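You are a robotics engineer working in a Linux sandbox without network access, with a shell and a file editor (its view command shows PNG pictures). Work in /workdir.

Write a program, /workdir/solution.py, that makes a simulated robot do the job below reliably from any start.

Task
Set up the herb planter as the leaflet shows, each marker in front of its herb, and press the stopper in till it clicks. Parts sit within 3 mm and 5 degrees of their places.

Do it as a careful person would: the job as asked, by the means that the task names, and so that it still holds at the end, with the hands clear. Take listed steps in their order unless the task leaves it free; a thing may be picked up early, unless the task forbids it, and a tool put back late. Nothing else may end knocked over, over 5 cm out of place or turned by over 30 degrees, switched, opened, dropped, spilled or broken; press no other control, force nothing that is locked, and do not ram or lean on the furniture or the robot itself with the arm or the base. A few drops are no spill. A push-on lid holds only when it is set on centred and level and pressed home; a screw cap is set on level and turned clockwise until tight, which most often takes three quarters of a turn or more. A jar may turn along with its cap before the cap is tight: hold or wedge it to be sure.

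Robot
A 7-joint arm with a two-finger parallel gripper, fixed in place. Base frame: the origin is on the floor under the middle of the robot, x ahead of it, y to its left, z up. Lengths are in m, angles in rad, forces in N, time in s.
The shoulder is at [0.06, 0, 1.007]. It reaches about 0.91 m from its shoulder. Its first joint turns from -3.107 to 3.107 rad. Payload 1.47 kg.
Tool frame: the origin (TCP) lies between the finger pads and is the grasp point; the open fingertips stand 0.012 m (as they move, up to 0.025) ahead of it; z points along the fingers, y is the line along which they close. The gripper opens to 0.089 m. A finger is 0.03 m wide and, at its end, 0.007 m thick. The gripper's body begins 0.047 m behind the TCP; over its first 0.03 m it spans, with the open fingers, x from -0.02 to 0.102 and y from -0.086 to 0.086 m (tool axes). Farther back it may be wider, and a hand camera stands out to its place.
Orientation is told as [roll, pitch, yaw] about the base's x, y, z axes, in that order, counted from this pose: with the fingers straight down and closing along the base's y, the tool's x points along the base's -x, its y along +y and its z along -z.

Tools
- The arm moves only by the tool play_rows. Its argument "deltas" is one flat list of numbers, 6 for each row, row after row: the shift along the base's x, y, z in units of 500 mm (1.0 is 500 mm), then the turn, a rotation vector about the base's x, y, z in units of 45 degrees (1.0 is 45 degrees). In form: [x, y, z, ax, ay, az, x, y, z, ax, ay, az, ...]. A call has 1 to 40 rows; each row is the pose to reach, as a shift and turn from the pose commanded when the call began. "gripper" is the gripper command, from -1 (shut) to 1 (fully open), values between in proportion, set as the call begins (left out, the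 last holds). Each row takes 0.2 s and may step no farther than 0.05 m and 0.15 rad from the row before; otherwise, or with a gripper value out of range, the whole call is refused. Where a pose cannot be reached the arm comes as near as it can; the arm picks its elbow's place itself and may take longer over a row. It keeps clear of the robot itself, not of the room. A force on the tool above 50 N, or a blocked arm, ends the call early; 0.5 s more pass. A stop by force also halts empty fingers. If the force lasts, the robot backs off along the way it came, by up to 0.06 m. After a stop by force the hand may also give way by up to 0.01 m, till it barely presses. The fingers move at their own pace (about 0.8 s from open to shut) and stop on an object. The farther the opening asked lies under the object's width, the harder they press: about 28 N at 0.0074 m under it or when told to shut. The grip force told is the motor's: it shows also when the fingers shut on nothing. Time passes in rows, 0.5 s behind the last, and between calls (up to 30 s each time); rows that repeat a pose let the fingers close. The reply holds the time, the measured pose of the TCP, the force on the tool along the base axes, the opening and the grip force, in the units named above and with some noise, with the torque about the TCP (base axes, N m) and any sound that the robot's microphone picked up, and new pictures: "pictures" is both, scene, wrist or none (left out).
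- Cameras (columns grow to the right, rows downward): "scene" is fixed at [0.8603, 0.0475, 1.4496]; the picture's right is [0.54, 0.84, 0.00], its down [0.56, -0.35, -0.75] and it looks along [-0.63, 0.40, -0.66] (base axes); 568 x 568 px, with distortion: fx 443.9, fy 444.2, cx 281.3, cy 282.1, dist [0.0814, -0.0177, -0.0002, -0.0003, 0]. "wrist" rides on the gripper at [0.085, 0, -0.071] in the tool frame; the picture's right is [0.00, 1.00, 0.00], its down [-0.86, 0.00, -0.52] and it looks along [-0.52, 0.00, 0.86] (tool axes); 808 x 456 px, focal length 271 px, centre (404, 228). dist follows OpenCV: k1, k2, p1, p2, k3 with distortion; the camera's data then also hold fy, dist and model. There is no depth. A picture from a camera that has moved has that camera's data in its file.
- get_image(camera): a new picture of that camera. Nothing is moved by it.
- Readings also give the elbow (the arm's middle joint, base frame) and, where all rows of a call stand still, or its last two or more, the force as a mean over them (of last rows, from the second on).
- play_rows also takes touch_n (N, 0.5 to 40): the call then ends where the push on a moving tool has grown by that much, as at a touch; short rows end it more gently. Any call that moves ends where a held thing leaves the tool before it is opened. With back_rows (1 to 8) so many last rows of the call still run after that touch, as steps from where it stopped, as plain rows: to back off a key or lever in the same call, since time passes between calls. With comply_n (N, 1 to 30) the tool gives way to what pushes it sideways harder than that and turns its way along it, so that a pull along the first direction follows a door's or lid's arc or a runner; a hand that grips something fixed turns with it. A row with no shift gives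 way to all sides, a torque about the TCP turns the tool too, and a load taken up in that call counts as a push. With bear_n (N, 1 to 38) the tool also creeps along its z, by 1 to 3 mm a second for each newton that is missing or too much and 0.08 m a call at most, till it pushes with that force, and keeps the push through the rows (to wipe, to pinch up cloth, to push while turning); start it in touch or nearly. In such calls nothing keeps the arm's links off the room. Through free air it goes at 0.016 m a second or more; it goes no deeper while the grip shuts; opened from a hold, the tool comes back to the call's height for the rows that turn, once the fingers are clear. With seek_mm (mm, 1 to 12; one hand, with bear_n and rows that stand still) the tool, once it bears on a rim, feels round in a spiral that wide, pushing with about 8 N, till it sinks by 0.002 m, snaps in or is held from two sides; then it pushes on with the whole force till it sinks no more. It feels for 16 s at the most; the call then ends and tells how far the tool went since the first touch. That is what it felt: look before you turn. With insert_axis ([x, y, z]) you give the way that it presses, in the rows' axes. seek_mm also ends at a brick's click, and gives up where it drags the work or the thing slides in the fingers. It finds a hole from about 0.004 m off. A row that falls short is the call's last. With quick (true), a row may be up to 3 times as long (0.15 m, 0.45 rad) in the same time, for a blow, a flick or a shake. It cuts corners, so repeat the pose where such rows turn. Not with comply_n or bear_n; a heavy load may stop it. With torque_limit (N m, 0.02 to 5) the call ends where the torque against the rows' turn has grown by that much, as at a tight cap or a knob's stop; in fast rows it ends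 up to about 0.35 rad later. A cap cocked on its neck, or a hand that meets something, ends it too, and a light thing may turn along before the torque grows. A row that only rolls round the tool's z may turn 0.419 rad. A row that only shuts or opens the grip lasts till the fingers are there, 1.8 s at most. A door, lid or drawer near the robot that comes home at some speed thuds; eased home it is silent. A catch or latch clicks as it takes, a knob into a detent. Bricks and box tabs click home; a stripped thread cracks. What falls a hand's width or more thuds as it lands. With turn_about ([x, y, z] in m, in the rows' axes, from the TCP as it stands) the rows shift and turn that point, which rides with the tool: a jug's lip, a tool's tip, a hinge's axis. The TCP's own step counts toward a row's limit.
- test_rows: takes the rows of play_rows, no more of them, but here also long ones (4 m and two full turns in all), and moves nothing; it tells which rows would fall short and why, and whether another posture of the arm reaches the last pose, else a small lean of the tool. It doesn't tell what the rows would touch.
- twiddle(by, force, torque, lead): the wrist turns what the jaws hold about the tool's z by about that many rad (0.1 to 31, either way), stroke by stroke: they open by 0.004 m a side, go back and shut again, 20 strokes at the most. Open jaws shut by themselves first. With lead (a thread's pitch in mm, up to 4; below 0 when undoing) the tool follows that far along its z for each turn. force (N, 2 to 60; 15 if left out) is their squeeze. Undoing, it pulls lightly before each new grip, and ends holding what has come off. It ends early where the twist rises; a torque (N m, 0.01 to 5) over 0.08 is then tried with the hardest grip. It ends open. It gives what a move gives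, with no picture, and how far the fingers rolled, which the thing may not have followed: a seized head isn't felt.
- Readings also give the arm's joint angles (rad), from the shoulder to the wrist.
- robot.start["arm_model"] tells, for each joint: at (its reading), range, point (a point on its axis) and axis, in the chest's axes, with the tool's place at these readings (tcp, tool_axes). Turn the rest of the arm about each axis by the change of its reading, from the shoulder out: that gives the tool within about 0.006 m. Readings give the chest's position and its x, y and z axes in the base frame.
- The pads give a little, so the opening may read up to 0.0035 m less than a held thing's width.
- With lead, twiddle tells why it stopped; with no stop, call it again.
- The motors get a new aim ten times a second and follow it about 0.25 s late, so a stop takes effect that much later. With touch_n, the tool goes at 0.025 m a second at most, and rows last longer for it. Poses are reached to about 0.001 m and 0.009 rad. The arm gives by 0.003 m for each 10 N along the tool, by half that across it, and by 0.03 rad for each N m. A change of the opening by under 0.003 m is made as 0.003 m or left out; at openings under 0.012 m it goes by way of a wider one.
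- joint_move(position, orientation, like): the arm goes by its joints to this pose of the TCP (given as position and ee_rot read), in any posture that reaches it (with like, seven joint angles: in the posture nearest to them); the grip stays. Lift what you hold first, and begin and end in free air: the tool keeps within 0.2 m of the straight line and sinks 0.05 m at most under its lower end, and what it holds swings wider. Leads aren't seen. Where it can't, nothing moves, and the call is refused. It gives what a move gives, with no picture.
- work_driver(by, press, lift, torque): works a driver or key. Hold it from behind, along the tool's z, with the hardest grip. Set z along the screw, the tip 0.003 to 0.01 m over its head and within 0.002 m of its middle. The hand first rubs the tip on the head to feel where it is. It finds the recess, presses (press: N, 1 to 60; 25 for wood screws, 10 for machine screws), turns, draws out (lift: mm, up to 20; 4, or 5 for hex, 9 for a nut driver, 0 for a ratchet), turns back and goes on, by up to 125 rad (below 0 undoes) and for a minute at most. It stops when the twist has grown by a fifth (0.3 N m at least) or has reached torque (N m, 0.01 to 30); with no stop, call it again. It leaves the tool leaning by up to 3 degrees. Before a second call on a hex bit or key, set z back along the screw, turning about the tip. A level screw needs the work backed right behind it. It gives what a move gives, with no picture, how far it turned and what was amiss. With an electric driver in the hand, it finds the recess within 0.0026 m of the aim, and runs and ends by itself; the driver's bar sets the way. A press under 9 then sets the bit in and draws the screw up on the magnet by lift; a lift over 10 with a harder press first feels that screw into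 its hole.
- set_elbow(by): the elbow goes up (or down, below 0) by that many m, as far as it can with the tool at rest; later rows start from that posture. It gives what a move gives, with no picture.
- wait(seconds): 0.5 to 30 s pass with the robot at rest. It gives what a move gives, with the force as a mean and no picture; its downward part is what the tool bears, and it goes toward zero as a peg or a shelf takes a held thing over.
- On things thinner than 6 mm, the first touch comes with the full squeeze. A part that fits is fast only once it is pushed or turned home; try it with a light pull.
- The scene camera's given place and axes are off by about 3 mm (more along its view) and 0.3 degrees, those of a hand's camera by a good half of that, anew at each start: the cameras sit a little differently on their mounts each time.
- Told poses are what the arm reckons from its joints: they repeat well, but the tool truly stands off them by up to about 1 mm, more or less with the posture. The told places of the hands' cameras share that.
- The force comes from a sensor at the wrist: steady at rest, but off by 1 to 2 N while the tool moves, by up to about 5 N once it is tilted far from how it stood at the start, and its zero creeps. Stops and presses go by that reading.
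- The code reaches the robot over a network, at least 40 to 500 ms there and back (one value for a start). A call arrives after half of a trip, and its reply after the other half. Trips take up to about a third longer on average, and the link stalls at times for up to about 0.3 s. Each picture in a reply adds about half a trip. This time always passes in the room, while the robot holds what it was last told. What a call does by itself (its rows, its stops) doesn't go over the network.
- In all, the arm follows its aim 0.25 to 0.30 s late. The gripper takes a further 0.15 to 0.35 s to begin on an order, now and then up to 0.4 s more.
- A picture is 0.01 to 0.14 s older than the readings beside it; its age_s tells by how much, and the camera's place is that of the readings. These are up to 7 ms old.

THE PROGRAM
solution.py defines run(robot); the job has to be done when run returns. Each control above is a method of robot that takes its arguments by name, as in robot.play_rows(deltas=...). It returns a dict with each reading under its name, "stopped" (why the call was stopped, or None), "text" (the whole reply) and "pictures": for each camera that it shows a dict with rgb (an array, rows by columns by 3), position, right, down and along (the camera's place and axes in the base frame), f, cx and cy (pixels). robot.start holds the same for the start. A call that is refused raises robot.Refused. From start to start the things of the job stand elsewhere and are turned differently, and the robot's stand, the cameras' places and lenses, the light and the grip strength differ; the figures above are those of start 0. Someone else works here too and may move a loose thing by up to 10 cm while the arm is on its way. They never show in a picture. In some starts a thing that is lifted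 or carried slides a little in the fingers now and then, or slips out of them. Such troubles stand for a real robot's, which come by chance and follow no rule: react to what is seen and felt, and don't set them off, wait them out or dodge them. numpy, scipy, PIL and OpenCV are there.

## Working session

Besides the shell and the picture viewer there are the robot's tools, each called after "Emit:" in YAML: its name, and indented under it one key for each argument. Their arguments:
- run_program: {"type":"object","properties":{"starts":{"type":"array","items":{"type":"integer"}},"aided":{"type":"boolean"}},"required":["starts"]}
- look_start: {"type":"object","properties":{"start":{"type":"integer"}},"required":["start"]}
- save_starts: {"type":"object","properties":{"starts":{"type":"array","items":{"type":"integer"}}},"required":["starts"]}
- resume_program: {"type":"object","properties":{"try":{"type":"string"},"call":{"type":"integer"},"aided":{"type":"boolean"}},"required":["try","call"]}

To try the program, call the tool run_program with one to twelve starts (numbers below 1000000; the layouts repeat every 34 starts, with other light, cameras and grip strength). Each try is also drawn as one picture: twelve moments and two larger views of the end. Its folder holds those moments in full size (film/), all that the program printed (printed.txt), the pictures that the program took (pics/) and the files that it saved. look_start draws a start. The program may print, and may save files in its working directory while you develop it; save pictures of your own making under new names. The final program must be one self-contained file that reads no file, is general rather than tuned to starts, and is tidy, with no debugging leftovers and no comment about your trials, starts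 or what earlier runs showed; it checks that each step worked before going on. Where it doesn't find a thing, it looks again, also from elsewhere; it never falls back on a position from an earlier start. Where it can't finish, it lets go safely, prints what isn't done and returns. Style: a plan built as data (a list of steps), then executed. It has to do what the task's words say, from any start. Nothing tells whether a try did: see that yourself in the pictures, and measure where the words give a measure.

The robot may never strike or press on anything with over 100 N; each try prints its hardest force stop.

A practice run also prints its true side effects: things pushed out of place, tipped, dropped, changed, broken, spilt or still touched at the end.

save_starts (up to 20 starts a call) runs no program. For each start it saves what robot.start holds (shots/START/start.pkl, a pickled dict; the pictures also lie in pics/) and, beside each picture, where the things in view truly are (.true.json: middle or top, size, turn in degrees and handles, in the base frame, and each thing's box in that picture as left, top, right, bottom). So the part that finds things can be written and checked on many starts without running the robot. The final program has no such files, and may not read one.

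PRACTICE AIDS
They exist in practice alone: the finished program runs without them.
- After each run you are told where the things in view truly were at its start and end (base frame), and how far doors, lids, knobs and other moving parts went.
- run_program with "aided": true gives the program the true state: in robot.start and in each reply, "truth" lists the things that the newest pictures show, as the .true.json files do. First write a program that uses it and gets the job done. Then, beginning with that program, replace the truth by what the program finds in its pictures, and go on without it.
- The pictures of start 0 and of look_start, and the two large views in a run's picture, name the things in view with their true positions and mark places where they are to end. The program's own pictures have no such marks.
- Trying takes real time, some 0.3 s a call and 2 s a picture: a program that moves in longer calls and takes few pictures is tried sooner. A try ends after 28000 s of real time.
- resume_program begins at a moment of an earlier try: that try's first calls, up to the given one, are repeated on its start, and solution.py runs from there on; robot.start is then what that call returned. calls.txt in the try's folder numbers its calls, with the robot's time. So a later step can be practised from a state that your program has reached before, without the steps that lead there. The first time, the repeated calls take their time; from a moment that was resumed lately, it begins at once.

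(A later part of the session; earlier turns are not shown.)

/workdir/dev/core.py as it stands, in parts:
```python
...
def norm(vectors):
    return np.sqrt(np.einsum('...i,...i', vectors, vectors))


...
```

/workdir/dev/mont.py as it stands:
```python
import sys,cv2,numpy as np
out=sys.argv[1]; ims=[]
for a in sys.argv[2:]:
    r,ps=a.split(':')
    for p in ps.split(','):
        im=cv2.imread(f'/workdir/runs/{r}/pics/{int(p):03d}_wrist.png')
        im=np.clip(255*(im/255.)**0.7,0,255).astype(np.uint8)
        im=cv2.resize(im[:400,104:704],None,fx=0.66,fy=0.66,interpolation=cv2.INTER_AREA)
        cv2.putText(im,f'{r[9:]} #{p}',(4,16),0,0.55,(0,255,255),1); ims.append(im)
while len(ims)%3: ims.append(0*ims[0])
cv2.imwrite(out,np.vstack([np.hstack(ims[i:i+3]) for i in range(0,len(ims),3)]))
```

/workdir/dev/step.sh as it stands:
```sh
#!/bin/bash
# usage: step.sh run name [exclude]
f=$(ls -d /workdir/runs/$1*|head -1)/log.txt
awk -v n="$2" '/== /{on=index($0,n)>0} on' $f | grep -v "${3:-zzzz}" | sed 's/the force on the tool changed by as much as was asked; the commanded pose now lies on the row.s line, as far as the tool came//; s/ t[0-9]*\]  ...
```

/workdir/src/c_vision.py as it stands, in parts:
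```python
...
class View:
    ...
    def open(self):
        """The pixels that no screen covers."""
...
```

View /tmp/a.png

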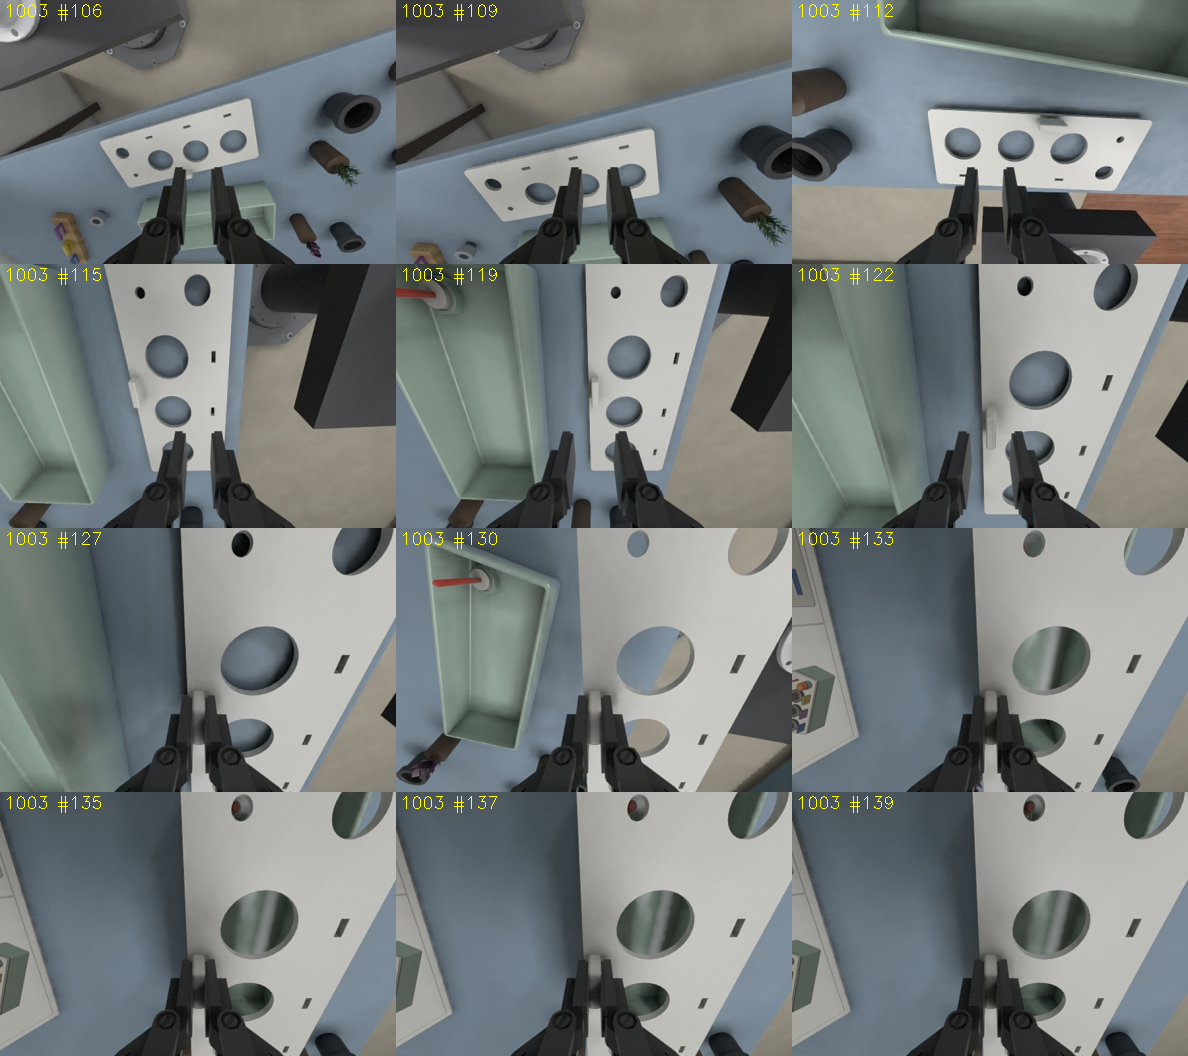

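```bash
cd /workdir; dev/py dev/mont.py /tmp/a.png 032_start1003:85,88,93,100,103,106; sed -n 72,90p runs/032_start1003/calls.txt | tr '\n' ';'; for p in 088 093 100; do cat runs/032_start1003/pics/${p}_wrist.json; echo; done
```

```text
72 157.2 s play_rows;73 158.9 s play_rows;74 159.8 s play_rows;75 162.1 s play_rows;76 163.5 s play_rows;77 165.2 s play_rows;78 168.5 s play_rows;79 170.5 s play_rows;80 171.4 s play_rows;81 176.2 s play_rows;82 177.1 s play_rows;83 182.2 s play_rows;84 183.3 s play_rows;85 184.2 s play_rows;86 188.4 s play_rows;87 189.3 s play_rows;88 194.6 s play_rows;89 196.1 s play_rows;90 197.0 s play_rows;{"position": [0.3987, 0.0494, 0.8815], "right": [-0.9999, 0.0164, 0.0034], "down": [0.0158, 0.8554, 0.5177], "along": [0.0056, 0.5176, -0.8556], "f": 270.9, "cx": 404.0, "cy": 228.0, "age_s": 0.035}
{"position": [0.398, 0.0503, 0.8514], "right": [-0.9999, 0.0165, -0.0037], "down": [0.0123, 0.8583, 0.5131], "along": [0.0116, 0.513, -0.8584], "f": 270.9, "cx": 404.0, "cy": 228.0, "age_s": 0.024}
{"position": [0.4529, -0.0002, 1.0292], "right": [-0.9446, 0.3282, -0.0002], "down": [0.28, 0.8063, 0.521], "along": [0.1713, 0.4921, -0.8535], "f": 270.9, "cx": 404.0, "cy": 228.0, "age_s": 0.03}
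```

View /tmp/a.png

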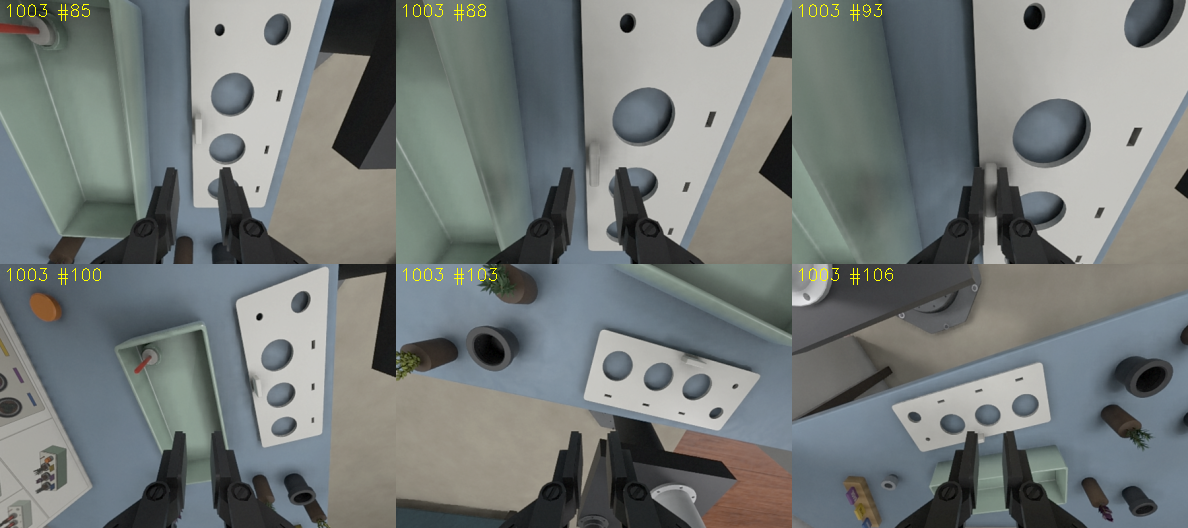

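```bash
cd /workdir; cat > /tmp/fl.py <<'E'
import glob,json,numpy as np
for d in sorted(glob.glob('/workdir/runs/032_*')):
    P=[(int(f[-14:-11]),json.load(open(f))) for f in sorted(glob.glob(d+'/pics/*wrist.json'))]
    groups=[];cur=[P[0]]
    for a,b in zip(P,P[1:]):
        if np.linalg.norm(np.subtract(a[1]['position'],b[1]['position']))<0.006: cur.append(b)
        else: groups.append(cur);cur=[b]
    print(d[-4:],[(g[0][0],len(g)) for g in groups if len(g)>1])
    for g in groups:
        if len(g)>3:
            for n,c in g: print('    ',n,np.round(np.subtract(c['position'],g[0][1]['position'])*1000,1))
E
dev/py /tmp/fl.py; grep -c . runs/031_start127/log.txt; for r in runs/02[89]_* runs/031_*; do echo -n "$r "; awk '/== /{s=$0; sub(/.*== +/,"",s)} /line_up/{c[s]++} END{for(k in c) if(c[k]>1) printf "%s:%d ",k,c[k]; print ""}' $r/log.txt; done
```

```text
1000 [(121, 2), (146, 2), (170, 2)]
1003 [(57, 6), (135, 3), (163, 2), (189, 2), (212, 2)]
     57 [0. 0. 0.]
     62 [ 1.8 -0.1  0. ]
     64 [ 0.2 -0.6  0.7]
     67 [ 0.8  0.1 -0.2]
     71 [ 1.   0.1 -0.6]
     76 [-1.3 -0.1  0. ]
1007 [(111, 4), (142, 2), (164, 2), (187, 2)]
     111 [0. 0. 0.]
     113 [-0.1  1.4  0.6]
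     115 [-0.4 -0.5  0.5]
     117 [0.  0.3 0.9]
1010 [(81, 4), (112, 2), (135, 2), (159, 2)]
     81 [0. 0. 0.]
     83 [0.2 1.2 0.2]
     85 [-0.3 -0.6  0.2]
     88 [-0.4 -0.6  0.2]
1014 [(54, 4), (114, 2), (139, 2), (165, 2)]
     54 [0. 0. 0.]
     56 [ 0.4  0.2 -1.8]
     59 [ 0.4 -1.  -2. ]
     61 [0.5 0.6 0.1]
1017 [(109, 2), (135, 2), (156, 2)]
1021 [(85, 3), (114, 2), (139, 2), (163, 2)]
1024 [(80, 3), (109, 2), (133, 2), (157, 2)]
1028 [(108, 2), (132, 2), (155, 2)]
1031 [(110, 2), (135, 2), (178, 2)]
518
runs/028_start109 thyme seedling:2 
runs/028_start115 
runs/028_start116 
runs/028_start117 
runs/028_start145 
runs/028_start146 
runs/029_start119 deck:2 
runs/029_start120 
runs/029_start121 float:2 
runs/029_start122 
runs/029_start123 thyme seedling:3 float:2 
runs/029_start125 
runs/029_start126 rosemary seedling:7 
runs/031_start127 float:2 
runs/031_start129 rosemary seedling:2 
runs/031_start131 float:2 
runs/031_start134 
runs/031_start135 
runs/031_start139 float:2 
runs/031_start150 
```

```bash
cd /workdir; for r in 031_start127 031_start131 029_start121; do echo $r; dev/step.sh $r float | grep -v "search" | cut -c1-190 | tail -28; done
```

```text
031_start127
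[c26 p12] travel ('[514.1 -6.9 882.1] h60.0 l0.0', ([-0.16, 0.06, 0.15, 2.23, -0.02, 0.86, 2.09], 1.2972)) 2.9s
[c27 p13] fit float 1 q0.99 n76 [514.7 -6.8 740. ] h60.1 d [ 0.4 -0.5 0. ] r[0. 0. 0.1] 
[c27 p13] fit float 1 q0.99 n76 [514.7 -6.8 740. ] h60.1 d [ 0.4 -0.5 0. ] r[0. 0. 0.1] 
[c29 p13] lower ('16.6', 4, '[515. -6.3 865.2] h60.2 l0.2', False) 1.6s
[c30 p14] fit float 1 q1.00 n76 [514.8 -7. 740. ] h60.1 d [-0.2 -0.1 0. ] r[0. 0. 0.] 
[c30 p14] fit float 1 q1.00 n76 [514.8 -6.9 740. ] h60.1 d [-0.2 -0.1 0. ] r[0. 0. 0.] 
[c32 p14] lower ('36.6', 4, '[514.3 -7.4 828.7] h60.2 l0.4', False) 2.1s
[c33 p14] set_opening (0, 0.006) 1.7s
[c34 p15] fit float 1 q0.96 n52 [514.3 -6.5 740. ] h60.1 d [0.2 0.6 0. ] r[-0. -0. -0.] 
[c36 p15] travel ('[489.2 116.3 930. ] h105.2 l0.3', ([-0.01, -0.04, 0.27, 2.2, 0.01, 0.99, 1.57], 1.302)) 5.7s
[c37 p16] fit planter 1 q0.73 n88 [620. 181.8 740. ] h-120.2 d [-0.5 0.3 0. ] r[ 0. 0. -0.] 
[c37 p16] fit planter 1 q0.94 n88 [618.4 178.9 740. ] h-120.2 d [2.7 0.3 0. ] r[ 0. 0. -0.] 
[c38 p16] travel ('[590.8 71.6 945.5] h59.9 l0.3', ([-0.03, 0.24, 0.18, 1.8, -0.05, 1.11, 2.26], 1.279)) 5.3s
[c39 p17] fit float 1 q1.00 n52 [590.7 71.6 857.3] h60.3 l0.1 d [0. 0. 0.] r[0. 0. 0.] 
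[c41 p18] fit float 1 q0.97 n37 [591.5 72.7 761.7] h59.8 l0.3 d [0. 0. 0.] r[ 0. -0. 0.] 
[c41 p18] line_up [ 0.7 -0.2 17.2] r[-0.3 -0.1 -0. ] 5.1s
[c42 p18] stop: stopped in row 5: the force on the tool changed by as much as was asked [] F [0.0, -0.3, 0.3] w 0.006 [591.1 71.9 845. ] h59.8 l0.4
[c42 p18] lower ('19.2', 5, '[591.1 71.9 845. ] h59.8 l0.4', True) 2.1s
[c45 p19] fit float 1 q0.88 n34 [590.7 72.8 761.2] h59.8 l0.3 d [-0. 0.1 -0. ] r[0. 0. 0.] 
[c45 p19] line_up [ 0.4 0.5 16.8] r[-0.3 -0.1 -0. ] 4.4s
[c46 p19] lower ('18.8', 5, '[591.2 72.3 833.2] h59.8 l0.3', False) 3.1s
[c47 p19] stop: stopped in row 4: the force on the tool changed by as much as was asked [] F [0.5, -0.7, 0.4] w 0.006 [591.4 72.1 833.2] h59.8 l0.2
[c47 p19] push (3, False, '[591.4 72.1 833.2] h59.8 l0.2') 2.0s
[c48 p19] set_opening (0.015, 0.0148) 1.3s
[c50 p20] fit planter 1 q0.85 n41 [618.6 179.1 740. ] h-120.2 d [-0.3 0. 0. ] r[0. 0. 0.] 
[c50 p20] fit planter 1 q0.85 n41 [618.6 179.1 740. ] h-120.2 d [-0.3 0. 0. ] r[0. 0. 0.] 
[c50 p20] fit float 1 q1.00 n47 [590.6 72.5 743.8] h59.8 l0.2 d [-0.3 0.6 -0.7] r[-0.2 0. -0. ] 
[c50 p20] inspect ('float', True, 1, '[-0.3 0.6 -0.7] r[-0.2 0. -0. ]') 0.0s
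031_start131
[c29 p13] fit float 1 q0.90 n76 [ 274.4 -104.6 740. ] h165.0 d [-0.9 0.7 0. ] r[ 0. 0. -0.] 
[c29 p13] fit float 1 q0.90 n76 [ 274.4 -104.6 740. ] h165.0 d [-0.9 0.7 0. ] r[ 0. 0. -0.] 
[c31 p13] lower ('15.3', 4, '[ 274.1 -104.9 865.6] h165.2 l0.3', False) 1.4s
[c32 p14] fit float 1 q0.98 n76 [ 274.4 -104.5 740. ] h165.0 d [ 0. -0.1 0. ] r[0. 0. 0.] 
[c32 p14] fit float 1 q0.98 n76 [ 274.4 -104.5 740. ] h165.0 d [ 0. -0.1 0. ] r[0. 0. 0.] 
[c34 p14] lower ('36.9', 4, '[ 274.7 -104.3 829. ] h165.2 l0.3', False) 2.1s
[c35 p14] set_opening (0, 0.0059) 1.8s
[c36 p15] fit float 1 q0.95 n54 [ 274.1 -104.3 740. ] h165.0 d [ 0.4 -0.1 0. ] r[-0. 0. 0.] 
[c38 p15] travel ('[499.4 -70.2 930. ] h-159.1 l0.2', ([0.39, -0.04, -0.54, 2.19, -0.03, 0.99, -0.49], 1.302)) 7.0s
[c39 p16] fit planter 1 q0.61 n83 [499.6 -5.5 740. ] h-83.5 d [ 0.7 -0. 0. ] r[0. 0. 0.] 
[c39 p16] fit planter 1 q0.61 n83 [499.6 -5.5 740. ] h-83.5 d [ 0.7 -0. 0. ] r[0. 0. 0.] 
[c39 p16] fit planter 1 q0.61 n83 [499.6 -5.5 740. ] h-83.5 d [ 0. -6. 0.] r[0. 0. 0.] 
[c40 p16] travel ('[ 541.5 -107.7 945.9] h96.7 l0.3', ([0.35, 0.12, -0.6, 1.98, 0.08, 1.07, 1.17], 1.293)) 9.8s
[c41 p17] fit float 1 q0.87 n54 [ 541. -107.8 857.2] h96.9 l0.3 d [ 0. -0. 0.] r[-0. -0. -0.] 
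[c43 p18] fit float 1 q0.96 n36 [ 542.1 -107.1 762. ] h96.4 l0.2 d [ 0. -0. 0.] r[-0. -0. -0.] 
[c43 p18] line_up [ 0.2 -0.7 17.5] r[-0.1 -0.2 -0. ] 5.4s
[c44 p18] stop: stopped in row 4: the force on the tool changed by as much as was asked [] F [-0.5, -0.2, 0.5] w 0.0059 [ 542.4 -108.1 846.1] h96.7 l0.3
[c44 p18] lower ('19.5', 5, '[ 542.4 -108.1 846.1] h96.7 l0.3', True) 2.2s
[c47 p19] fit float 1 q0.91 n36 [ 540.9 -107.4 761.4] h96.4 l0.4 d [ 0. -0. 0.] r[-0. -0. -0.] 
[c47 p19] line_up [ 0. 0.5 16.9] r[-0.2 0.3 -0. ] 4.6s
[c48 p19] lower ('18.9', 5, '[ 540.7 -107.3 834.2] h96.7 l0.3', False) 3.2s
[c49 p19] stop: stopped in row 3: the force on the tool changed by as much as was asked [] F [-0.5, -0.2, 1.5] w 0.0059 [ 540.8 -107.4 834.2] h96.7 l0.3
[c49 p19] push (3, False, '[ 540.8 -107.4 834.2] h96.7 l0.3') 1.8s
[c50 p19] set_opening (0.0149, 0.0149) 1.6s
[c52 p20] fit planter 1 q0.80 n41 [499.6 -4.2 740. ] h-83.5 d [-1.3 0.1 0. ] r[0. 0. 0.1] 
[c52 p20] fit planter 1 q0.79 n41 [499.6 -4.2 740. ] h-83.4 d [-1.3 0.1 0. ] r[0. 0. 0.1] 
[c52 p20] fit float 1 q1.00 n46 [ 541.1 -106.5 744. ] h96.5 l0.1 d [-0.4 0.4 -0.5] r[-0.1 -0.1 -0. ] 
[c52 p20] inspect ('float', True, 1, '[-0.4 0.4 -0.5] r[-0.1 -0.1 0. ]') 0.0s
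029_start121
[c26 p12] travel ('[489. 186.6 882.1] h90.0 l0.0', ([0.49, 0.1, -0.08, 2.18, 0.0, 0.86, 1.98], 1.293)) 2.4s
[c27 p13] fit float 1 q1.00 n76 [489.3 186.2 740. ] h90.3 d [-0.4 -0.3 0. ] r[0. 0. 0.3] 
[c27 p13] fit float 1 q1.00 n76 [489.3 186.2 740. ] h90.3 d [-0.4 -0.3 0. ] r[0. 0. 0.3] 
[c29 p13] lower ('16.6', 4, '[489.3 186. 865.8] h90.3 l0.4', [0.2, -0.2, 0.1]) 1.5s
[c30 p14] fit float 1 q1.00 n76 [489.3 186.3 740. ] h90.7 d [0.2 0. 0. ] r[0. 0. 0.3] 
[c30 p14] fit float 1 q1.00 n76 [489.3 186.3 740. ] h90.7 d [0.2 0. 0. ] r[0. 0. 0.3] 
[c32 p14] lower ('37.6', 4, '[489.8 186.4 828.8] h90.3 l0.2', [0.1, -0.1, 0.1]) 2.9s
[c33 p14] set_opening (0, 0.0059) 1.9s
[c34 p15] fit float 1 q1.00 n55 [489.8 186.4 740. ] h90.7 d [ 0.1 -0.5 0. ] r[-0. 0. 0.] 
[c36 p15] travel ('[506.7 326.3 930. ] h156.1 l0.2', ([0.53, 0.31, 0.12, 1.76, -0.04, 1.07, 1.07], 1.2699)) 7.8s
[c37 p16] fit planter 1 q0.95 n88 [506.4 457. 740. ] h-50.5 d [-0.4 -0. 0. ] r[0. 0. 0.] 
[c37 p16] fit planter 1 q0.95 n88 [506.4 457. 740. ] h-50.5 d [-0.4 0. 0. ] r[ 0. 0. -0.] 
[c38 p16] travel ('[596.8 394.2 945.7] h129.1 l0.3', ([0.61, 0.75, 0.04, 1.02, -0.02, 1.37, 1.53], 1.1851)) 4.9s
[c39 p17] fit float 1 q0.95 n55 [596.4 394.2 857.2] h129.5 l0.3 d [ 0. -0.1 0. ] r[-0. -0. -0.] 
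[c41 p18] fit float 1 q0.95 n37 [597. 394.6 761.5] h129.5 l0.3 d [ 0. -0. 0.] r[-0. -0. 0.] 
[c41 p18] line_up [ 0.2 -0.2 17. ] r[-0.3 -0. 0. ] 5.8s
[c42 p18] stop: stopped in row 4: the force on the tool changed by as much as was asked [] F [0.1, -0.2, -0.3] w 0.0059 [596.5 394.3 845.3] h129.1 l0.6
[c42 p18] lower ('19.0', 5, '[596.5 394.3 845.3] h129.1 l0.6', [0.1, -0.2, -0.3]) 2.1s
[c45 p19] fit float 1 q0.94 n33 [597.8 393.7 761.2] h129.5 l0.2 d [ 0. -0. 0.] r[-0. -0. 0.] 
[c47 p20] fit float 1 q0.97 n39 [596. 394.5 761.4] h129.5 l0.4 d [ 0. -0. 0.] r[-0. -0. 0.] 
[c49 p21] fit float 1 q0.94 n33 [597.5 393.9 761.1] h129.5 l0.2 d [ 0. -0. 0.] r[-0. -0. 0.] 
[c49 p21] line_up [-0.7 -0.2 16.6] r[ 0.1 0.2 -0. ] 11.0s
[c50 p21] lower ('18.6', 5, '[596.7 393.9 833. ] h129.1 l0.5', [-0.6, -0.6, 3.4]) 3.1s
[c51 p21] set_opening (0.0149, 0.0149) 1.7s
[c53 p22] fit planter 1 q0.92 n41 [506.1 457.3 740. ] h-50.6 d [-0.5 -0.1 0. ] r[ 0. 0. -0.1] 
[c53 p22] fit planter 1 q0.92 n41 [506.1 457.3 740. ] h-50.6 d [-0.5 -0.1 0. ] r[ 0. 0. -0.1] 
[c53 p22] fit float 1 q1.00 n47 [597. 394.4 744. ] h129.3 l0.1 d [-0.3 -0.4 -0.5] r[ 0.1 0.1 -0. ] 
[c53 p22] inspect ('float', True, 1, '[-0.3 -0.4 -0.5] r[0.1 0.1 0. ]') 0.1s
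```

Emit:
run_program:
  starts: [2021,2022,2024,2025,2026,2028,2029,2031,2032,2033,2035,2036]

```text
start 2021: the program ran to its end; ended at 732 s after 317 calls; force stops 0; side effects: none; picture: runs/033_start2021/film.png
truly, at the start (base frame, m): green herb planter middle [0.352, 0.445, 0.772], turned -46.0 degrees; water level float middle [0.43, 0.285, 0.784], turned -67.0 degrees; planter deck middle [0.259, 0.319, 0.757], turned -46.0 degrees; planting cup middle [0.128, 0.495, 0.766], turned -133.0 degrees; rosemary seedling middle [0.082, 0.432, 0.791], turned 13.0 degrees; rosemary marker middle [0.596, 0.221, 0.762], turned 20.0 degrees; planting cup middle [0.208, 0.627, 0.766], turned -51.0 degrees; purple basil seedling middle [0.376, 0.616, 0.791], turned -114.0 degrees; basil marker middle [0.472, 0.176, 0.762], turned 20.0 degrees; planting cup middle [0.043, 0.529, 0.766], turned -80.0 degrees; golden thyme seedling middle [0.004, 0.618, 0.791], turned 145.0 degrees; thyme marker middle [0.534, 0.199, 0.762], turned 20.0 degrees; filler neck middle [0.684, 0.207, 0.752], turned -82.0 degrees; filler stopper middle [0.513, 0.425, 0.749], turned -81.0 degrees; marker holder middle [0.534, 0.199, 0.749], turned -70.0 degrees; leaflet middle [0.664, 0.593, 0.873], turned -41.0 degrees
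truly, at the end (base frame, m): green herb planter middle [0.352, 0.445, 0.772], turned -46.0 degrees; water level float middle [0.447, 0.39, 0.789], turned -51.0 degrees; planter deck middle [0.352, 0.446, 0.815], turned -46.0 degrees; planting cup middle [0.392, 0.421, 0.797], turned 46.0 degrees; rosemary seedling middle [0.294, 0.523, 0.826], turned -49.0 degrees; rosemary marker middle [0.257, 0.486, 0.815], turned -45.0 degrees; planting cup middle [0.294, 0.522, 0.797], turned -171.0 degrees; purple basil seedling middle [0.343, 0.472, 0.826], turned -52.0 degrees; basil marker middle [0.306, 0.436, 0.815], turned 135.0 degrees; planting cup middle [0.343, 0.472, 0.797], turned 99.0 degrees; golden thyme seedling middle [0.393, 0.421, 0.826], turned -110.0 degrees; thyme marker middle [0.356, 0.385, 0.815], turned 134.0 degrees; filler neck middle [0.41, 0.353, 0.813], turned -67.0 degrees; filler stopper middle [0.41, 0.353, 0.83], turned -157.0 degrees; marker holder middle [0.534, 0.198, 0.749], turned -70.0 degrees; leaflet middle [0.664, 0.593, 0.873], turned -41.0 degrees
The herb planter is set up.

start 2022: the program ran to its end; ended at 798 s after 313 calls; force stops 0; side effects: none; picture: runs/033_start2022/film.png
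truly, at the start (base frame, m): green herb planter middle [0.51, -0.356, 0.772], turned 41.0 degrees; water level float middle [0.237, -0.373, 0.784], turned -129.0 degrees; planter deck middle [0.362, -0.241, 0.757], turned -124.0 degrees; planting cup middle [0.62, 0.038, 0.766], turned -22.0 degrees; rosemary seedling middle [0.754, -0.021, 0.791], turned 91.0 degrees; rosemary marker middle [0.224, -0.499, 0.762], turned -56.0 degrees; planting cup middle [0.693, -0.122, 0.766], turned 125.0 degrees; purple basil seedling middle [0.816, -0.315, 0.791], turned -135.0 degrees; basil marker middle [0.15, -0.39, 0.762], turned -56.0 degrees; planting cup middle [0.862, -0.205, 0.766], turned -42.0 degrees; golden thyme seedling middle [0.467, -0.078, 0.791], turned 168.0 degrees; thyme marker middle [0.187, -0.445, 0.762], turned -56.0 degrees; filler neck middle [0.182, -0.602, 0.752], turned -73.0 degrees; filler stopper middle [0.37, -0.507, 0.749], turned -149.0 degrees; marker holder middle [0.187, -0.445, 0.749], turned -146.0 degrees
truly, at the end (base frame, m): green herb planter middle [0.51, -0.356, 0.772], turned 41.0 degrees; water level float middle [0.57, -0.264, 0.789], turned 91.0 degrees; planter deck middle [0.511, -0.356, 0.815], turned 41.0 degrees; planting cup middle [0.485, -0.364, 0.797], turned -26.0 degrees; rosemary seedling middle [0.432, -0.41, 0.826], turned 27.0 degrees; rosemary marker middle [0.467, -0.449, 0.815], turned -139.0 degrees; planting cup middle [0.432, -0.411, 0.797], turned 105.0 degrees; purple basil seedling middle [0.485, -0.363, 0.826], turned -170.0 degrees; basil marker middle [0.519, -0.403, 0.815], turned -139.0 degrees; planting cup middle [0.538, -0.317, 0.797], turned 165.0 degrees; golden thyme seedling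 middle [0.537, -0.317, 0.826], turned -62.0 degrees; thyme marker middle [0.572, -0.356, 0.815], turned -139.0 degrees; filler neck middle [0.607, -0.304, 0.813], turned 148.0 degrees; filler stopper middle [0.607, -0.304, 0.83], turned 72.0 degrees; marker holder middle [0.187, -0.444, 0.749], turned -146.0 degrees; leaflet middle [0.671, -0.54, 0.873], turned -129.0 degrees
The herb planter is set up.

start 2024: the program ran to its end; ended at 721 s after 299 calls; force stops 0; side effects: none; picture: runs/033_start2024/film.png
truly, at the start (base frame, m): green herb planter middle [0.625, 0.022, 0.772], turned -74.0 degrees; water level float middle [0.396, -0.158, 0.784], turned -110.0 degrees; planter deck middle [0.422, 0.059, 0.757], turned -95.0 degrees; planting cup middle [0.537, 0.248, 0.766], turned 167.0 degrees; rosemary seedling middle [0.436, 0.313, 0.791], turned 0.0 degrees; rosemary marker middle [0.509, -0.281, 0.762], turned -6.0 degrees; planting cup middle [0.595, 0.379, 0.766], turned 98.0 degrees; purple basil seedling middle [0.707, 0.213, 0.791], turned 48.0 degrees; basil marker middle [0.378, -0.267, 0.762], turned -6.0 degrees; planting cup middle [0.454, 0.249, 0.766], turned 84.0 degrees; golden thyme seedling middle [0.622, 0.266, 0.791], turned -150.0 degrees; thyme marker middle [0.443, -0.274, 0.762], turned -6.0 degrees; filler neck middle [0.601, -0.363, 0.752], turned 86.0 degrees; filler stopper middle [0.459, -0.169, 0.749], turned -124.0 degrees; stock carton middle [0.44, 0.56, 0.751], turned 5.0 degrees; butter portion middle [0.57, 0.555, 0.751], turned -10.0 degrees
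truly, at the end (base frame, m): green herb planter middle [0.625, 0.022, 0.772], turned -74.0 degrees; water level float middle [0.684, -0.072, 0.789], turned -38.0 degrees; planter deck middle [0.626, 0.021, 0.815], turned -74.0 degrees; planting cup middle [0.611, 0.116, 0.797], turned -132.0 degrees; rosemary seedling middle [0.611, 0.117, 0.826], turned 168.0 degrees; rosemary marker middle [0.561, 0.101, 0.815], turned -74.0 degrees; planting cup middle [0.631, 0.049, 0.797], turned -49.0 degrees; purple basil seedling middle [0.631, 0.049, 0.826], turned 95.0 degrees; basil marker middle [0.581, 0.034, 0.815], turned 106.0 degrees; planting cup middle [0.651, -0.019, 0.797], turned 56.0 degrees; golden thyme seedling middle [0.65, -0.02, 0.826], turned -162.0 degrees; thyme marker middle [0.601, -0.034, 0.815], turned -73.0 degrees; filler neck middle [0.633, -0.087, 0.813], turned -176.0 degrees; filler stopper middle [0.633, -0.087, 0.83], turned -48.0 degrees; marker holder middle [0.443, -0.274, 0.749], turned -96.0 degrees; leaflet middle [0.868, 0.042, 0.873], turned -85.0 degrees
The herb planter is set up.

start 2025: the program ran to its end; ended at 843 s after 344 calls; force stops 0; side effects: none; picture: runs/033_start2025/film.png
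truly, at the start (base frame, m): green herb planter middle [0.506, 0.457, 0.772], turned -51.0 degrees; water level float middle [0.49, 0.186, 0.784], turned -76.0 degrees; planter deck middle [0.356, 0.3, 0.757], turned -44.0 degrees; planting cup middle [0.193, 0.513, 0.766], turned -145.0 degrees; rosemary seedling middle [0.114, 0.595, 0.791], turned -98.0 degrees; rosemary marker middle [0.701, 0.166, 0.762], turned 27.0 degrees; planting cup middle [0.309, 0.747, 0.766], turned -127.0 degrees; purple basil seedling middle [0.286, 0.633, 0.791], turned -45.0 degrees; basil marker middle [0.584, 0.105, 0.762], turned 27.0 degrees; planting cup middle [0.391, 0.619, 0.766], turned -1.0 degrees; golden thyme seedling middle [0.307, 0.493, 0.791], turned -56.0 degrees; thyme marker middle [0.643, 0.136, 0.762], turned 27.0 degrees; filler neck middle [0.681, 0.354, 0.752], turned 54.0 degrees; filler stopper middle [0.57, 0.183, 0.749], turned 146.0 degrees
truly, at the end (base frame, m): green herb planter middle [0.506, 0.457, 0.772], turned -51.0 degrees; water level float middle [0.597, 0.394, 0.789], turned -55.0 degrees; planter deck middle [0.507, 0.458, 0.815], turned -51.0 degrees; planting cup middle [0.545, 0.43, 0.797], turned -46.0 degrees; rosemary seedling middle [0.455, 0.539, 0.826], turned -136.0 degrees; rosemary marker middle [0.416, 0.506, 0.815], turned 129.0 degrees; planting cup middle [0.5, 0.485, 0.797], turned 123.0 degrees; purple basil seedling middle [0.499, 0.485, 0.826], turned 81.0 degrees; basil marker middle [0.46, 0.452, 0.815], turned -51.0 degrees; planting cup middle [0.455, 0.539, 0.797], turned -155.0 degrees; golden thyme seedling middle [0.545, 0.431, 0.826], turned -137.0 degrees; thyme marker middle [0.505, 0.398, 0.815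], turned 130.0 degrees; filler neck middle [0.556, 0.36, 0.813], turned -11.0 degrees; filler stopper middle [0.556, 0.36, 0.83], turned -178.0 degrees; marker holder middle [0.643, 0.135, 0.749], turned -63.0 degrees
Trouble: a move was stopped in row 8: the held thing left the tool
The herb planter is set up.

start 2026: the program ran to its end; ended at 692 s after 307 calls; force stops 0; side effects: none; picture: runs/033_start2026/film.png
truly, at the start (base frame, m): green herb planter middle [0.455, 0.454, 0.772], turned -48.0 degrees; water level float middle [0.451, 0.211, 0.784], turned -57.0 degrees; planter deck middle [0.305, 0.336, 0.757], turned -45.0 degrees; planting cup middle [0.102, 0.583, 0.766], turned 38.0 degrees; rosemary seedling middle [0.335, 0.67, 0.791], turned -80.0 degrees; rosemary marker middle [0.568, 0.218, 0.762], turned 65.0 degrees; planting cup middle [0.2, 0.608, 0.766], turned 67.0 degrees; purple basil seedling middle [0.076, 0.675, 0.791], turned -119.0 degrees; basil marker middle [0.514, 0.098, 0.762], turned 65.0 degrees; planting cup middle [0.244, 0.775, 0.766], turned -172.0 degrees; golden thyme seedling middle [0.156, 0.521, 0.791], turned -98.0 degrees; thyme marker middle [0.541, 0.158, 0.762], turned 65.0 degrees; filler neck middle [0.5, 0.264, 0.752], turned -166.0 degrees; filler stopper middle [0.589, 0.323, 0.749], turned -38.0 degrees; marker holder middle [0.541, 0.158, 0.749], turned -25.0 degrees
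truly, at the end (base frame, m): green herb planter middle [0.455, 0.454, 0.772], turned -48.0 degrees; water level float middle [0.549, 0.397, 0.789], turned -14.0 degrees; planter deck middle [0.456, 0.454, 0.815], turned -47.0 degrees; planting cup middle [0.448, 0.481, 0.797], turned 52.0 degrees; rosemary seedling middle [0.401, 0.532, 0.826], turned 53.0 degrees; rosemary marker middle [0.363, 0.497, 0.815], turned 133.0 degrees; planting cup middle [0.496, 0.43, 0.797], turned -117.0 degrees; purple basil seedling middle [0.447, 0.48, 0.826], turned -138.0 degrees; basil marker middle [0.41, 0.446, 0.815], turned 133.0 degrees; planting cup middle [0.401, 0.533, 0.797], turned 124.0 degrees; golden thyme seedling middle [0.496, 0.428, 0.826], turned 2.0 degrees; thyme marker middle [0.457, 0.394, 0.815], turned 133.0 degrees; filler neck middle [0.511, 0.36, 0.813], turned -139.0 degrees; filler stopper middle [0.511, 0.36, 0.83], turned -10.0 degrees; marker holder middle [0.541, 0.158, 0.749], turned -25.0 degrees; leaflet middle [0.672, 0.547, 0.873], turned -54.0 degrees
The herb planter is set up.

start 2028: the program ran to its end; ended at 817 s after 342 calls; force stops 0; side effects: none; picture: runs/033_start2028/film.png
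truly, at the start (base frame, m): green herb planter middle [0.326, 0.498, 0.772], turned -42.0 degrees; water level float middle [0.38, 0.222, 0.784], turned -81.0 degrees; planter deck middle [0.233, 0.37, 0.757], turned 137.0 degrees; planting cup middle [0.061, 0.52, 0.766], turned 1.0 degrees; rosemary seedling middle [-0.025, 0.62, 0.791], turned 179.0 degrees; rosemary marker middle [0.639, 0.384, 0.762], turned 33.0 degrees; planting cup middle [0.152, 0.61, 0.766], turned 24.0 degrees; purple basil seedling middle [0.213, 0.779, 0.791], turned 121.0 degrees; basil marker middle [0.529, 0.312, 0.762], turned 33.0 degrees; planting cup middle [0.21, 0.683, 0.766], turned 52.0 degrees; golden thyme seedling middle [-0.001, 0.715, 0.791], turned 153.0 degrees; thyme marker middle [0.584, 0.348, 0.762], turned 33.0 degrees; filler neck middle [0.48, 0.101, 0.752], turned 140.0 degrees; filler stopper middle [0.527, 0.413, 0.749], turned -50.0 degrees; stock carton middle [-0.156, 0.778, 0.751], turned 50.0 degrees
truly, at the end (base frame, m): green herb planter middle [0.326, 0.498, 0.772], turned -42.0 degrees; water level float middle [0.425, 0.45, 0.789], turned -47.0 degrees; planter deck middle [0.327, 0.499, 0.815], turned -42.0 degrees; planting cup middle [0.369, 0.477, 0.797], turned 107.0 degrees; rosemary seedling middle [0.264, 0.571, 0.826], turned 108.0 degrees; rosemary marker middle [0.23, 0.532, 0.815], turned 138.0 degrees; planting cup middle [0.317, 0.524, 0.797], turned 11.0 degrees; purple basil seedling middle [0.318, 0.525, 0.826], turned -132.0 degrees; basil marker middle [0.282, 0.486, 0.815], turned -42.0 degrees; planting cup middle [0.265, 0.572, 0.797], turned -110.0 degrees; golden thyme seedling middle [0.368, 0.477, 0.826],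 turned -10.0 degrees; thyme marker middle [0.334, 0.438, 0.815], turned 138.0 degrees; filler neck middle [0.391, 0.41, 0.813], turned -157.0 degrees; filler stopper middle [0.391, 0.41, 0.83], turned 178.0 degrees; marker holder middle [0.584, 0.348, 0.749], turned -57.0 degrees; leaflet middle [0.513, 0.765, 0.873], turned -27.0 degrees
The herb planter is set up.

start 2029: the program ran to its end; ended at 905 s after 389 calls; force stops 0; side effects: none; picture: runs/033_start2029/film.png
truly, at the start (base frame, m): green herb planter middle [0.576, 0.105, 0.772], turned -89.0 degrees; water level float middle [0.334, -0.125, 0.784], turned -55.0 degrees; planter deck middle [0.406, 0.104, 0.757], turned -97.0 degrees; planting cup middle [0.421, 0.525, 0.766], turned -148.0 degrees; rosemary seedling middle [0.439, 0.395, 0.791], turned -15.0 degrees; rosemary marker middle [0.57, -0.195, 0.762], turned 15.0 degrees; planting cup middle [0.566, 0.506, 0.766], turned 65.0 degrees; purple basil seedling middle [0.616, 0.359, 0.791], turned 130.0 degrees; basil marker middle [0.443, -0.228, 0.762], turned 15.0 degrees; planting cup middle [0.528, 0.341, 0.766], turned -148.0 degrees; golden thyme seedling middle [0.35, 0.342, 0.791], turned -130.0 degrees; thyme marker middle [0.507, -0.212, 0.762], turned 15.0 degrees; filler neck middle [0.423, -0.105, 0.752], turned -9.0 degrees; filler stopper middle [0.554, -0.109, 0.749], turned 173.0 degrees
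truly, at the end (base frame, m): green herb planter middle [0.576, 0.105, 0.772], turned -89.0 degrees; water level float middle [0.609, 0.0, 0.789], turned -10.0 degrees; planter deck middle [0.577, 0.105, 0.815], turned -88.0 degrees; planting cup middle [0.59, 0.06, 0.797], turned 55.0 degrees; rosemary seedling middle [0.586, 0.2, 0.826], turned 124.0 degrees; rosemary marker middle [0.534, 0.199, 0.815], turned 92.0 degrees; planting cup middle [0.587, 0.131, 0.797], turned 155.0 degrees; purple basil seedling middle [0.586, 0.131, 0.826], turned 150.0 degrees; basil marker middle [0.536, 0.128, 0.815], turned 92.0 degrees; planting cup middle [0.586, 0.201, 0.797], turned -37.0 degrees; golden thyme seedling middle [0.591, 0.06, 0.826], turned -8.0 degrees; thyme marker middle [0.537, 0.059, 0.815], turned 92.0 degrees; filler neck middle [0.556, -0.002, 0.813], turned 39.0 degrees; filler stopper middle [0.556, -0.002, 0.83], turned -140.0 degrees; marker holder middle [0.507, -0.212, 0.749], turned -75.0 degrees; leaflet middle [0.797, 0.124, 0.873], turned -83.0 degrees
Trouble: a move was stopped in row 7: the held thing left the tool
Trouble: the fingers missed the thyme cup
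Trouble: the basil seedling has slipped
The herb planter is set up.

start 2031: the program ran to its end; ended at 742 s after 314 calls; force stops 0; side effects: none; picture: runs/033_start2031/film.png
truly, at the start (base frame, m): green herb planter middle [0.617, 0.177, 0.772], turned -120.0 degrees; water level float middle [0.513, -0.008, 0.784], turned -93.0 degrees; planter deck middle [0.409, 0.153, 0.757], turned -86.0 degrees; planting cup middle [0.665, 0.551, 0.766], turned 153.0 degrees; rosemary seedling middle [0.573, 0.358, 0.791], turned 4.0 degrees; rosemary marker middle [0.621, -0.12, 0.762], turned 29.0 degrees; planting cup middle [0.468, 0.614, 0.766], turned 110.0 degrees; purple basil seedling middle [0.387, 0.346, 0.791], turned 119.0 degrees; basil marker middle [0.505, -0.185, 0.762], turned 29.0 degrees; planting cup middle [0.466, 0.394, 0.766], turned -159.0 degrees; golden thyme seedling middle [0.502, 0.494, 0.791], turned -27.0 degrees; thyme marker middle [0.563, -0.152, 0.762], turned 29.0 degrees; filler neck middle [0.421, -0.116, 0.752], turned 164.0 degrees; filler stopper middle [0.682, -0.003, 0.749], turned -83.0 degrees; marker holder middle [0.563, -0.152, 0.749], turned -61.0 degrees
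truly, at the end (base frame, m): green herb planter middle [0.617, 0.177, 0.772], turned -120.0 degrees; planter deck middle [0.618, 0.178, 0.815], turned -120.0 degrees; planting cup middle [0.677, 0.254, 0.797], turned 48.0 degrees; rosemary seedling middle [0.677, 0.254, 0.826], turned 123.0 degrees; rosemary marker middle [0.632, 0.28, 0.815], turned 60.0 degrees; planting cup middle [0.606, 0.134, 0.797], turned 80.0 degrees; purple basil seedling middle [0.641, 0.195, 0.826], turned -92.0 degrees; basil marker middle [0.596, 0.22, 0.815], turned -121.0 degrees; planting cup middle [0.641, 0.194, 0.797], turned -86.0 degrees; golden thyme seedling middle [0.606, 0.133, 0.826], turned 63.0 degrees; thyme marker middle [0.561, 0.158, 0.815], turned -121.0 degrees; filler neck middle [0.545, 0.098, 0.813], turned 178.0 degrees; filler stopper middle [0.545, 0.098, 0.83], turned -68.0 degrees; leaflet middle [0.887, 0.205, 0.873], turned -81.0 degrees
The herb planter is set up.

start 2032: the program ran to its end; ended at 744 s after 313 calls; force stops 0; side effects: none; picture: runs/033_start2032/film.png
truly, at the start (base frame, m): green herb planter middle [0.523, 0.092, 0.772], turned -90.0 degrees; water level float middle [0.26, -0.029, 0.784], turned -66.0 degrees; planter deck middle [0.377, 0.117, 0.757], turned -94.0 degrees; planting cup middle [0.33, 0.401, 0.766], turned 157.0 degrees; rosemary seedling middle [0.613, 0.447, 0.791], turned -158.0 degrees; rosemary marker middle [0.458, -0.146, 0.762], turned 0.0 degrees; planting cup middle [0.43, 0.48, 0.766], turned -77.0 degrees; purple basil seedling middle [0.455, 0.358, 0.791], turned -104.0 degrees; basil marker middle [0.326, -0.147, 0.762], turned 0.0 degrees; planting cup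 middle [0.611, 0.326, 0.766], turned 57.0 degrees; golden thyme seedling middle [0.347, 0.486, 0.791], turned 55.0 degrees; thyme marker middle [0.392, -0.147, 0.762], turned 0.0 degrees; filler neck middle [0.579, -0.23, 0.752], turned -77.0 degrees; filler stopper middle [0.374, -0.053, 0.749], turned -88.0 degrees; marker holder middle [0.392, -0.147, 0.749], turned -90.0 degrees; leaflet middle [0.766, 0.042, 0.873], turned -74.0 degrees
truly, at the end (base frame, m): green herb planter middle [0.523, 0.092, 0.772], turned -90.0 degrees; water level float middle [0.553, -0.014, 0.789], turned 54.0 degrees; planter deck middle [0.524, 0.092, 0.815], turned -90.0 degrees; planting cup middle [0.536, 0.118, 0.797], turned -24.0 degrees; rosemary seedling middle [0.536, 0.187, 0.826], turned -127.0 degrees; rosemary marker middle [0.484, 0.188, 0.815], turned 91.0 degrees; planting cup middle [0.536, 0.048, 0.797], turned -153.0 degrees; purple basil seedling middle [0.536, 0.118, 0.826], turned 89.0 degrees; basil marker middle [0.484, 0.118, 0.815], turned 90.0 degrees; planting cup middle [0.535, 0.188, 0.797], turned 164.0 degrees; golden thyme seedling middle [0.536, 0.047, 0.826], turned -5.0 degrees; thyme marker middle [0.484, 0.047, 0.815], turned 90.0 degrees; filler neck middle [0.501, -0.014, 0.813], turned -32.0 degrees; filler stopper middle [0.501, -0.014, 0.83], turned 93.0 degrees; leaflet middle [0.766, 0.042, 0.873], turned -74.0 degrees; marker holder middle [0.392, -0.147, 0.749], turned -90.0 degrees
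The herb planter is set up.

start 2033: the program ran to its end; ended at 807 s after 315 calls; force stops 0; side effects: none; picture: runs/033_start2033/film.png
truly, at the start (base frame, m): green herb planter middle [0.528, 0.01, 0.772], turned -110.0 degrees; water level float middle [0.275, -0.177, 0.784], turned -65.0 degrees; planter deck middle [0.316, -0.006, 0.757], turned -96.0 degrees; planting cup middle [0.687, 0.297, 0.766], turned 106.0 degrees; rosemary seedling middle [0.409, 0.271, 0.791], turned -125.0 degrees; rosemary marker middle [0.434, -0.254, 0.762], turned 20.0 degrees; planting cup middle [0.372, 0.195, 0.766], turned 0.0 degrees; purple basil seedling middle [0.483, 0.221, 0.791], turned -137.0 degrees; basil marker middle [0.31, -0.299, 0.762], turned 20.0 degrees; planting cup middle [0.289, 0.259, 0.766], turned -77.0 degrees; golden thyme seedling middle [0.487, 0.424, 0.791], turned -3.0 degrees; thyme marker middle [0.372, -0.277, 0.762], turned 20.0 degrees; filler neck middle [0.675, -0.121, 0.752], turned 51.0 degrees; filler stopper middle [0.526, -0.229, 0.749], turned -71.0 degrees; leaflet middle [0.818, 0.031, 0.873], turned -90.0 degrees
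truly, at the end (base frame, m): green herb planter middle [0.528, 0.01, 0.772], turned -110.0 degrees; water level float middle [0.52, -0.1, 0.789], turned -39.0 degrees; planter deck middle [0.529, 0.009, 0.815], turned -110.0 degrees; planting cup middle [0.525, -0.037, 0.797], turned -175.0 degrees; rosemary seedling middle [0.572, 0.095, 0.826], turned 3.0 degrees; rosemary marker middle [0.523, 0.111, 0.815], turned 70.0 degrees; planting cup middle [0.549, 0.028, 0.797], turned -125.0 degrees; purple basil seedling middle [0.549, 0.029, 0.826], turned 53.0 degrees; basil marker middle [0.5, 0.045, 0.815], turned 70.0 degrees; planting cup middle [0.572, 0.095, 0.797], turned 20.0 degrees; golden thyme seedling middle [0.525, -0.037, 0.826], turned 113.0 degrees; thyme marker middle [0.476, -0.02, 0.815], turned 70.0 degrees; filler neck middle [0.471, -0.083, 0.813], turned -1.0 degrees; filler stopper middle [0.471, -0.083, 0.83], turned -32.0 degrees; leaflet middle [0.818, 0.031, 0.873], turned -90.0 degrees; marker holder middle [0.372, -0.277, 0.749], turned -70.0 degrees
The herb planter is set up.

start 2035: the program ran to its end; ended at 702 s after 312 calls; force stops 0; side effects: none; picture: runs/033_start2035/film.png
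truly, at the start (base frame, m): green herb planter middle [0.5, -0.004, 0.772], turned -83.0 degrees; water level float middle [0.275, -0.104, 0.784], turned -97.0 degrees; planter deck middle [0.339, 0.085, 0.757], turned -95.0 degrees; planting cup middle [0.645, 0.288, 0.766], turned 67.0 degrees; rosemary seedling middle [0.382, 0.267, 0.791], turned 130.0 degrees; rosemary marker middle [0.453, -0.277, 0.762], turned 10.0 degrees; planting cup middle [0.293, 0.387, 0.766], turned 42.0 degrees; purple basil seedling middle [0.448, 0.3, 0.791], turned 178.0 degrees; basil marker middle [0.323, -0.3, 0.762], turned 10.0 degrees; planting cup middle [0.494, 0.2, 0.766], turned 76.0 degrees; golden thyme seedling middle [0.292, 0.314, 0.791], turned -91.0 degrees; thyme marker middle [0.388, -0.289, 0.762], turned 10.0 degrees; filler neck middle [0.391, -0.374, 0.752], turned -101.0 degrees; filler stopper middle [0.548, -0.224, 0.749], turned -83.0 degrees; leaflet middle [0.76, -0.007, 0.873], turned -104.0 degrees
truly, at the end (base frame, m): green herb planter middle [0.5, -0.005, 0.772], turned -83.0 degrees; water level float middle [0.542, -0.106, 0.789], turned -164.0 degrees; planter deck middle [0.501, -0.005, 0.815], turned -83.0 degrees; planting cup middle [0.502, 0.091, 0.797], turned -124.0 degrees; rosemary seedling middle [0.502, 0.091, 0.826], turned -132.0 degrees; rosemary marker middle [0.45, 0.084, 0.815], turned 97.0 degrees; planting cup middle [0.51, 0.022, 0.797], turned 92.0 degrees; purple basil seedling middle [0.51, 0.022, 0.826], turned 21.0 degrees; basil marker middle [0.459, 0.015, 0.815], turned 97.0 degrees; planting cup middle [0.518, -0.048, 0.797], turned 53.0 degrees; golden thyme seedling middle [0.517, -0.048, 0.826],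 turned 34.0 degrees; thyme marker middle [0.467, -0.055, 0.815], turned 98.0 degrees; filler neck middle [0.49, -0.113, 0.813], turned -19.0 degrees; filler stopper middle [0.49, -0.113, 0.83], turned -15.0 degrees; leaflet middle [0.76, -0.007, 0.873], turned -104.0 degrees; marker holder middle [0.388, -0.289, 0.749], turned -80.0 degrees
The herb planter is set up.

start 2036: the program ran to its end; ended at 789 s after 337 calls; force stops 0; side effects: none; picture: runs/033_start2036/film.png
truly, at the start (base frame, m): green herb planter middle [0.673, 0.272, 0.772], turned 135.0 degrees; water level float middle [0.607, -0.036, 0.784], turned -67.0 degrees; planter deck middle [0.507, 0.121, 0.757], turned -40.0 degrees; planting cup middle [0.311, 0.247, 0.766], turned 78.0 degrees; rosemary seedling middle [0.449, 0.466, 0.791], turned 85.0 degrees; rosemary marker middle [0.805, -0.083, 0.762], turned 12.0 degrees; planting cup middle [0.362, 0.582, 0.766], turned 149.0 degrees; purple basil seedling middle [0.372, 0.325, 0.791], turned -84.0 degrees; basil marker middle [0.676, -0.111, 0.762], turned 12.0 degrees; planting cup middle [0.34, 0.428, 0.766], turned 117.0 degrees; golden thyme seedling middle [0.26, 0.305, 0.791], turned -52.0 degrees; thyme marker middle [0.741, -0.097, 0.762], turned 12.0 degrees; filler neck middle [0.675, 0.003, 0.752], turned 1.0 degrees; filler stopper middle [0.814, 0.061, 0.749], turned -31.0 degrees
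truly, at the end (base frame, m): green herb planter middle [0.673, 0.272, 0.772], turned 135.0 degrees; water level float middle [0.576, 0.326, 0.789], turned -173.0 degrees; planter deck middle [0.674, 0.272, 0.815], turned 135.0 degrees; planting cup middle [0.634, 0.296, 0.797], turned -104.0 degrees; rosemary seedling middle [0.732, 0.197, 0.826], turned -35.0 degrees; rosemary marker middle [0.769, 0.233, 0.815], turned -45.0 degrees; planting cup middle [0.732, 0.196, 0.797], turned 59.0 degrees; purple basil seedling middle [0.683, 0.246, 0.826], turned -49.0 degrees; basil marker middle [0.72, 0.283, 0.815], turned -43.0 degrees; planting cup middle [0.683, 0.246, 0.797], turned 129.0 degrees; golden thyme seedling middle [0.633, 0.296, 0.826], turned -63.0 degrees; thyme marker middle [0.67, 0.333, 0.815], turned 136.0 degrees; filler neck middle [0.616, 0.365, 0.813], turned -105.0 degrees; filler stopper middle [0.616, 0.365, 0.83], turned 58.0 degrees; leaflet middle [0.835, 0.425, 0.873], turned -36.0 degrees
The herb planter is set up.
```

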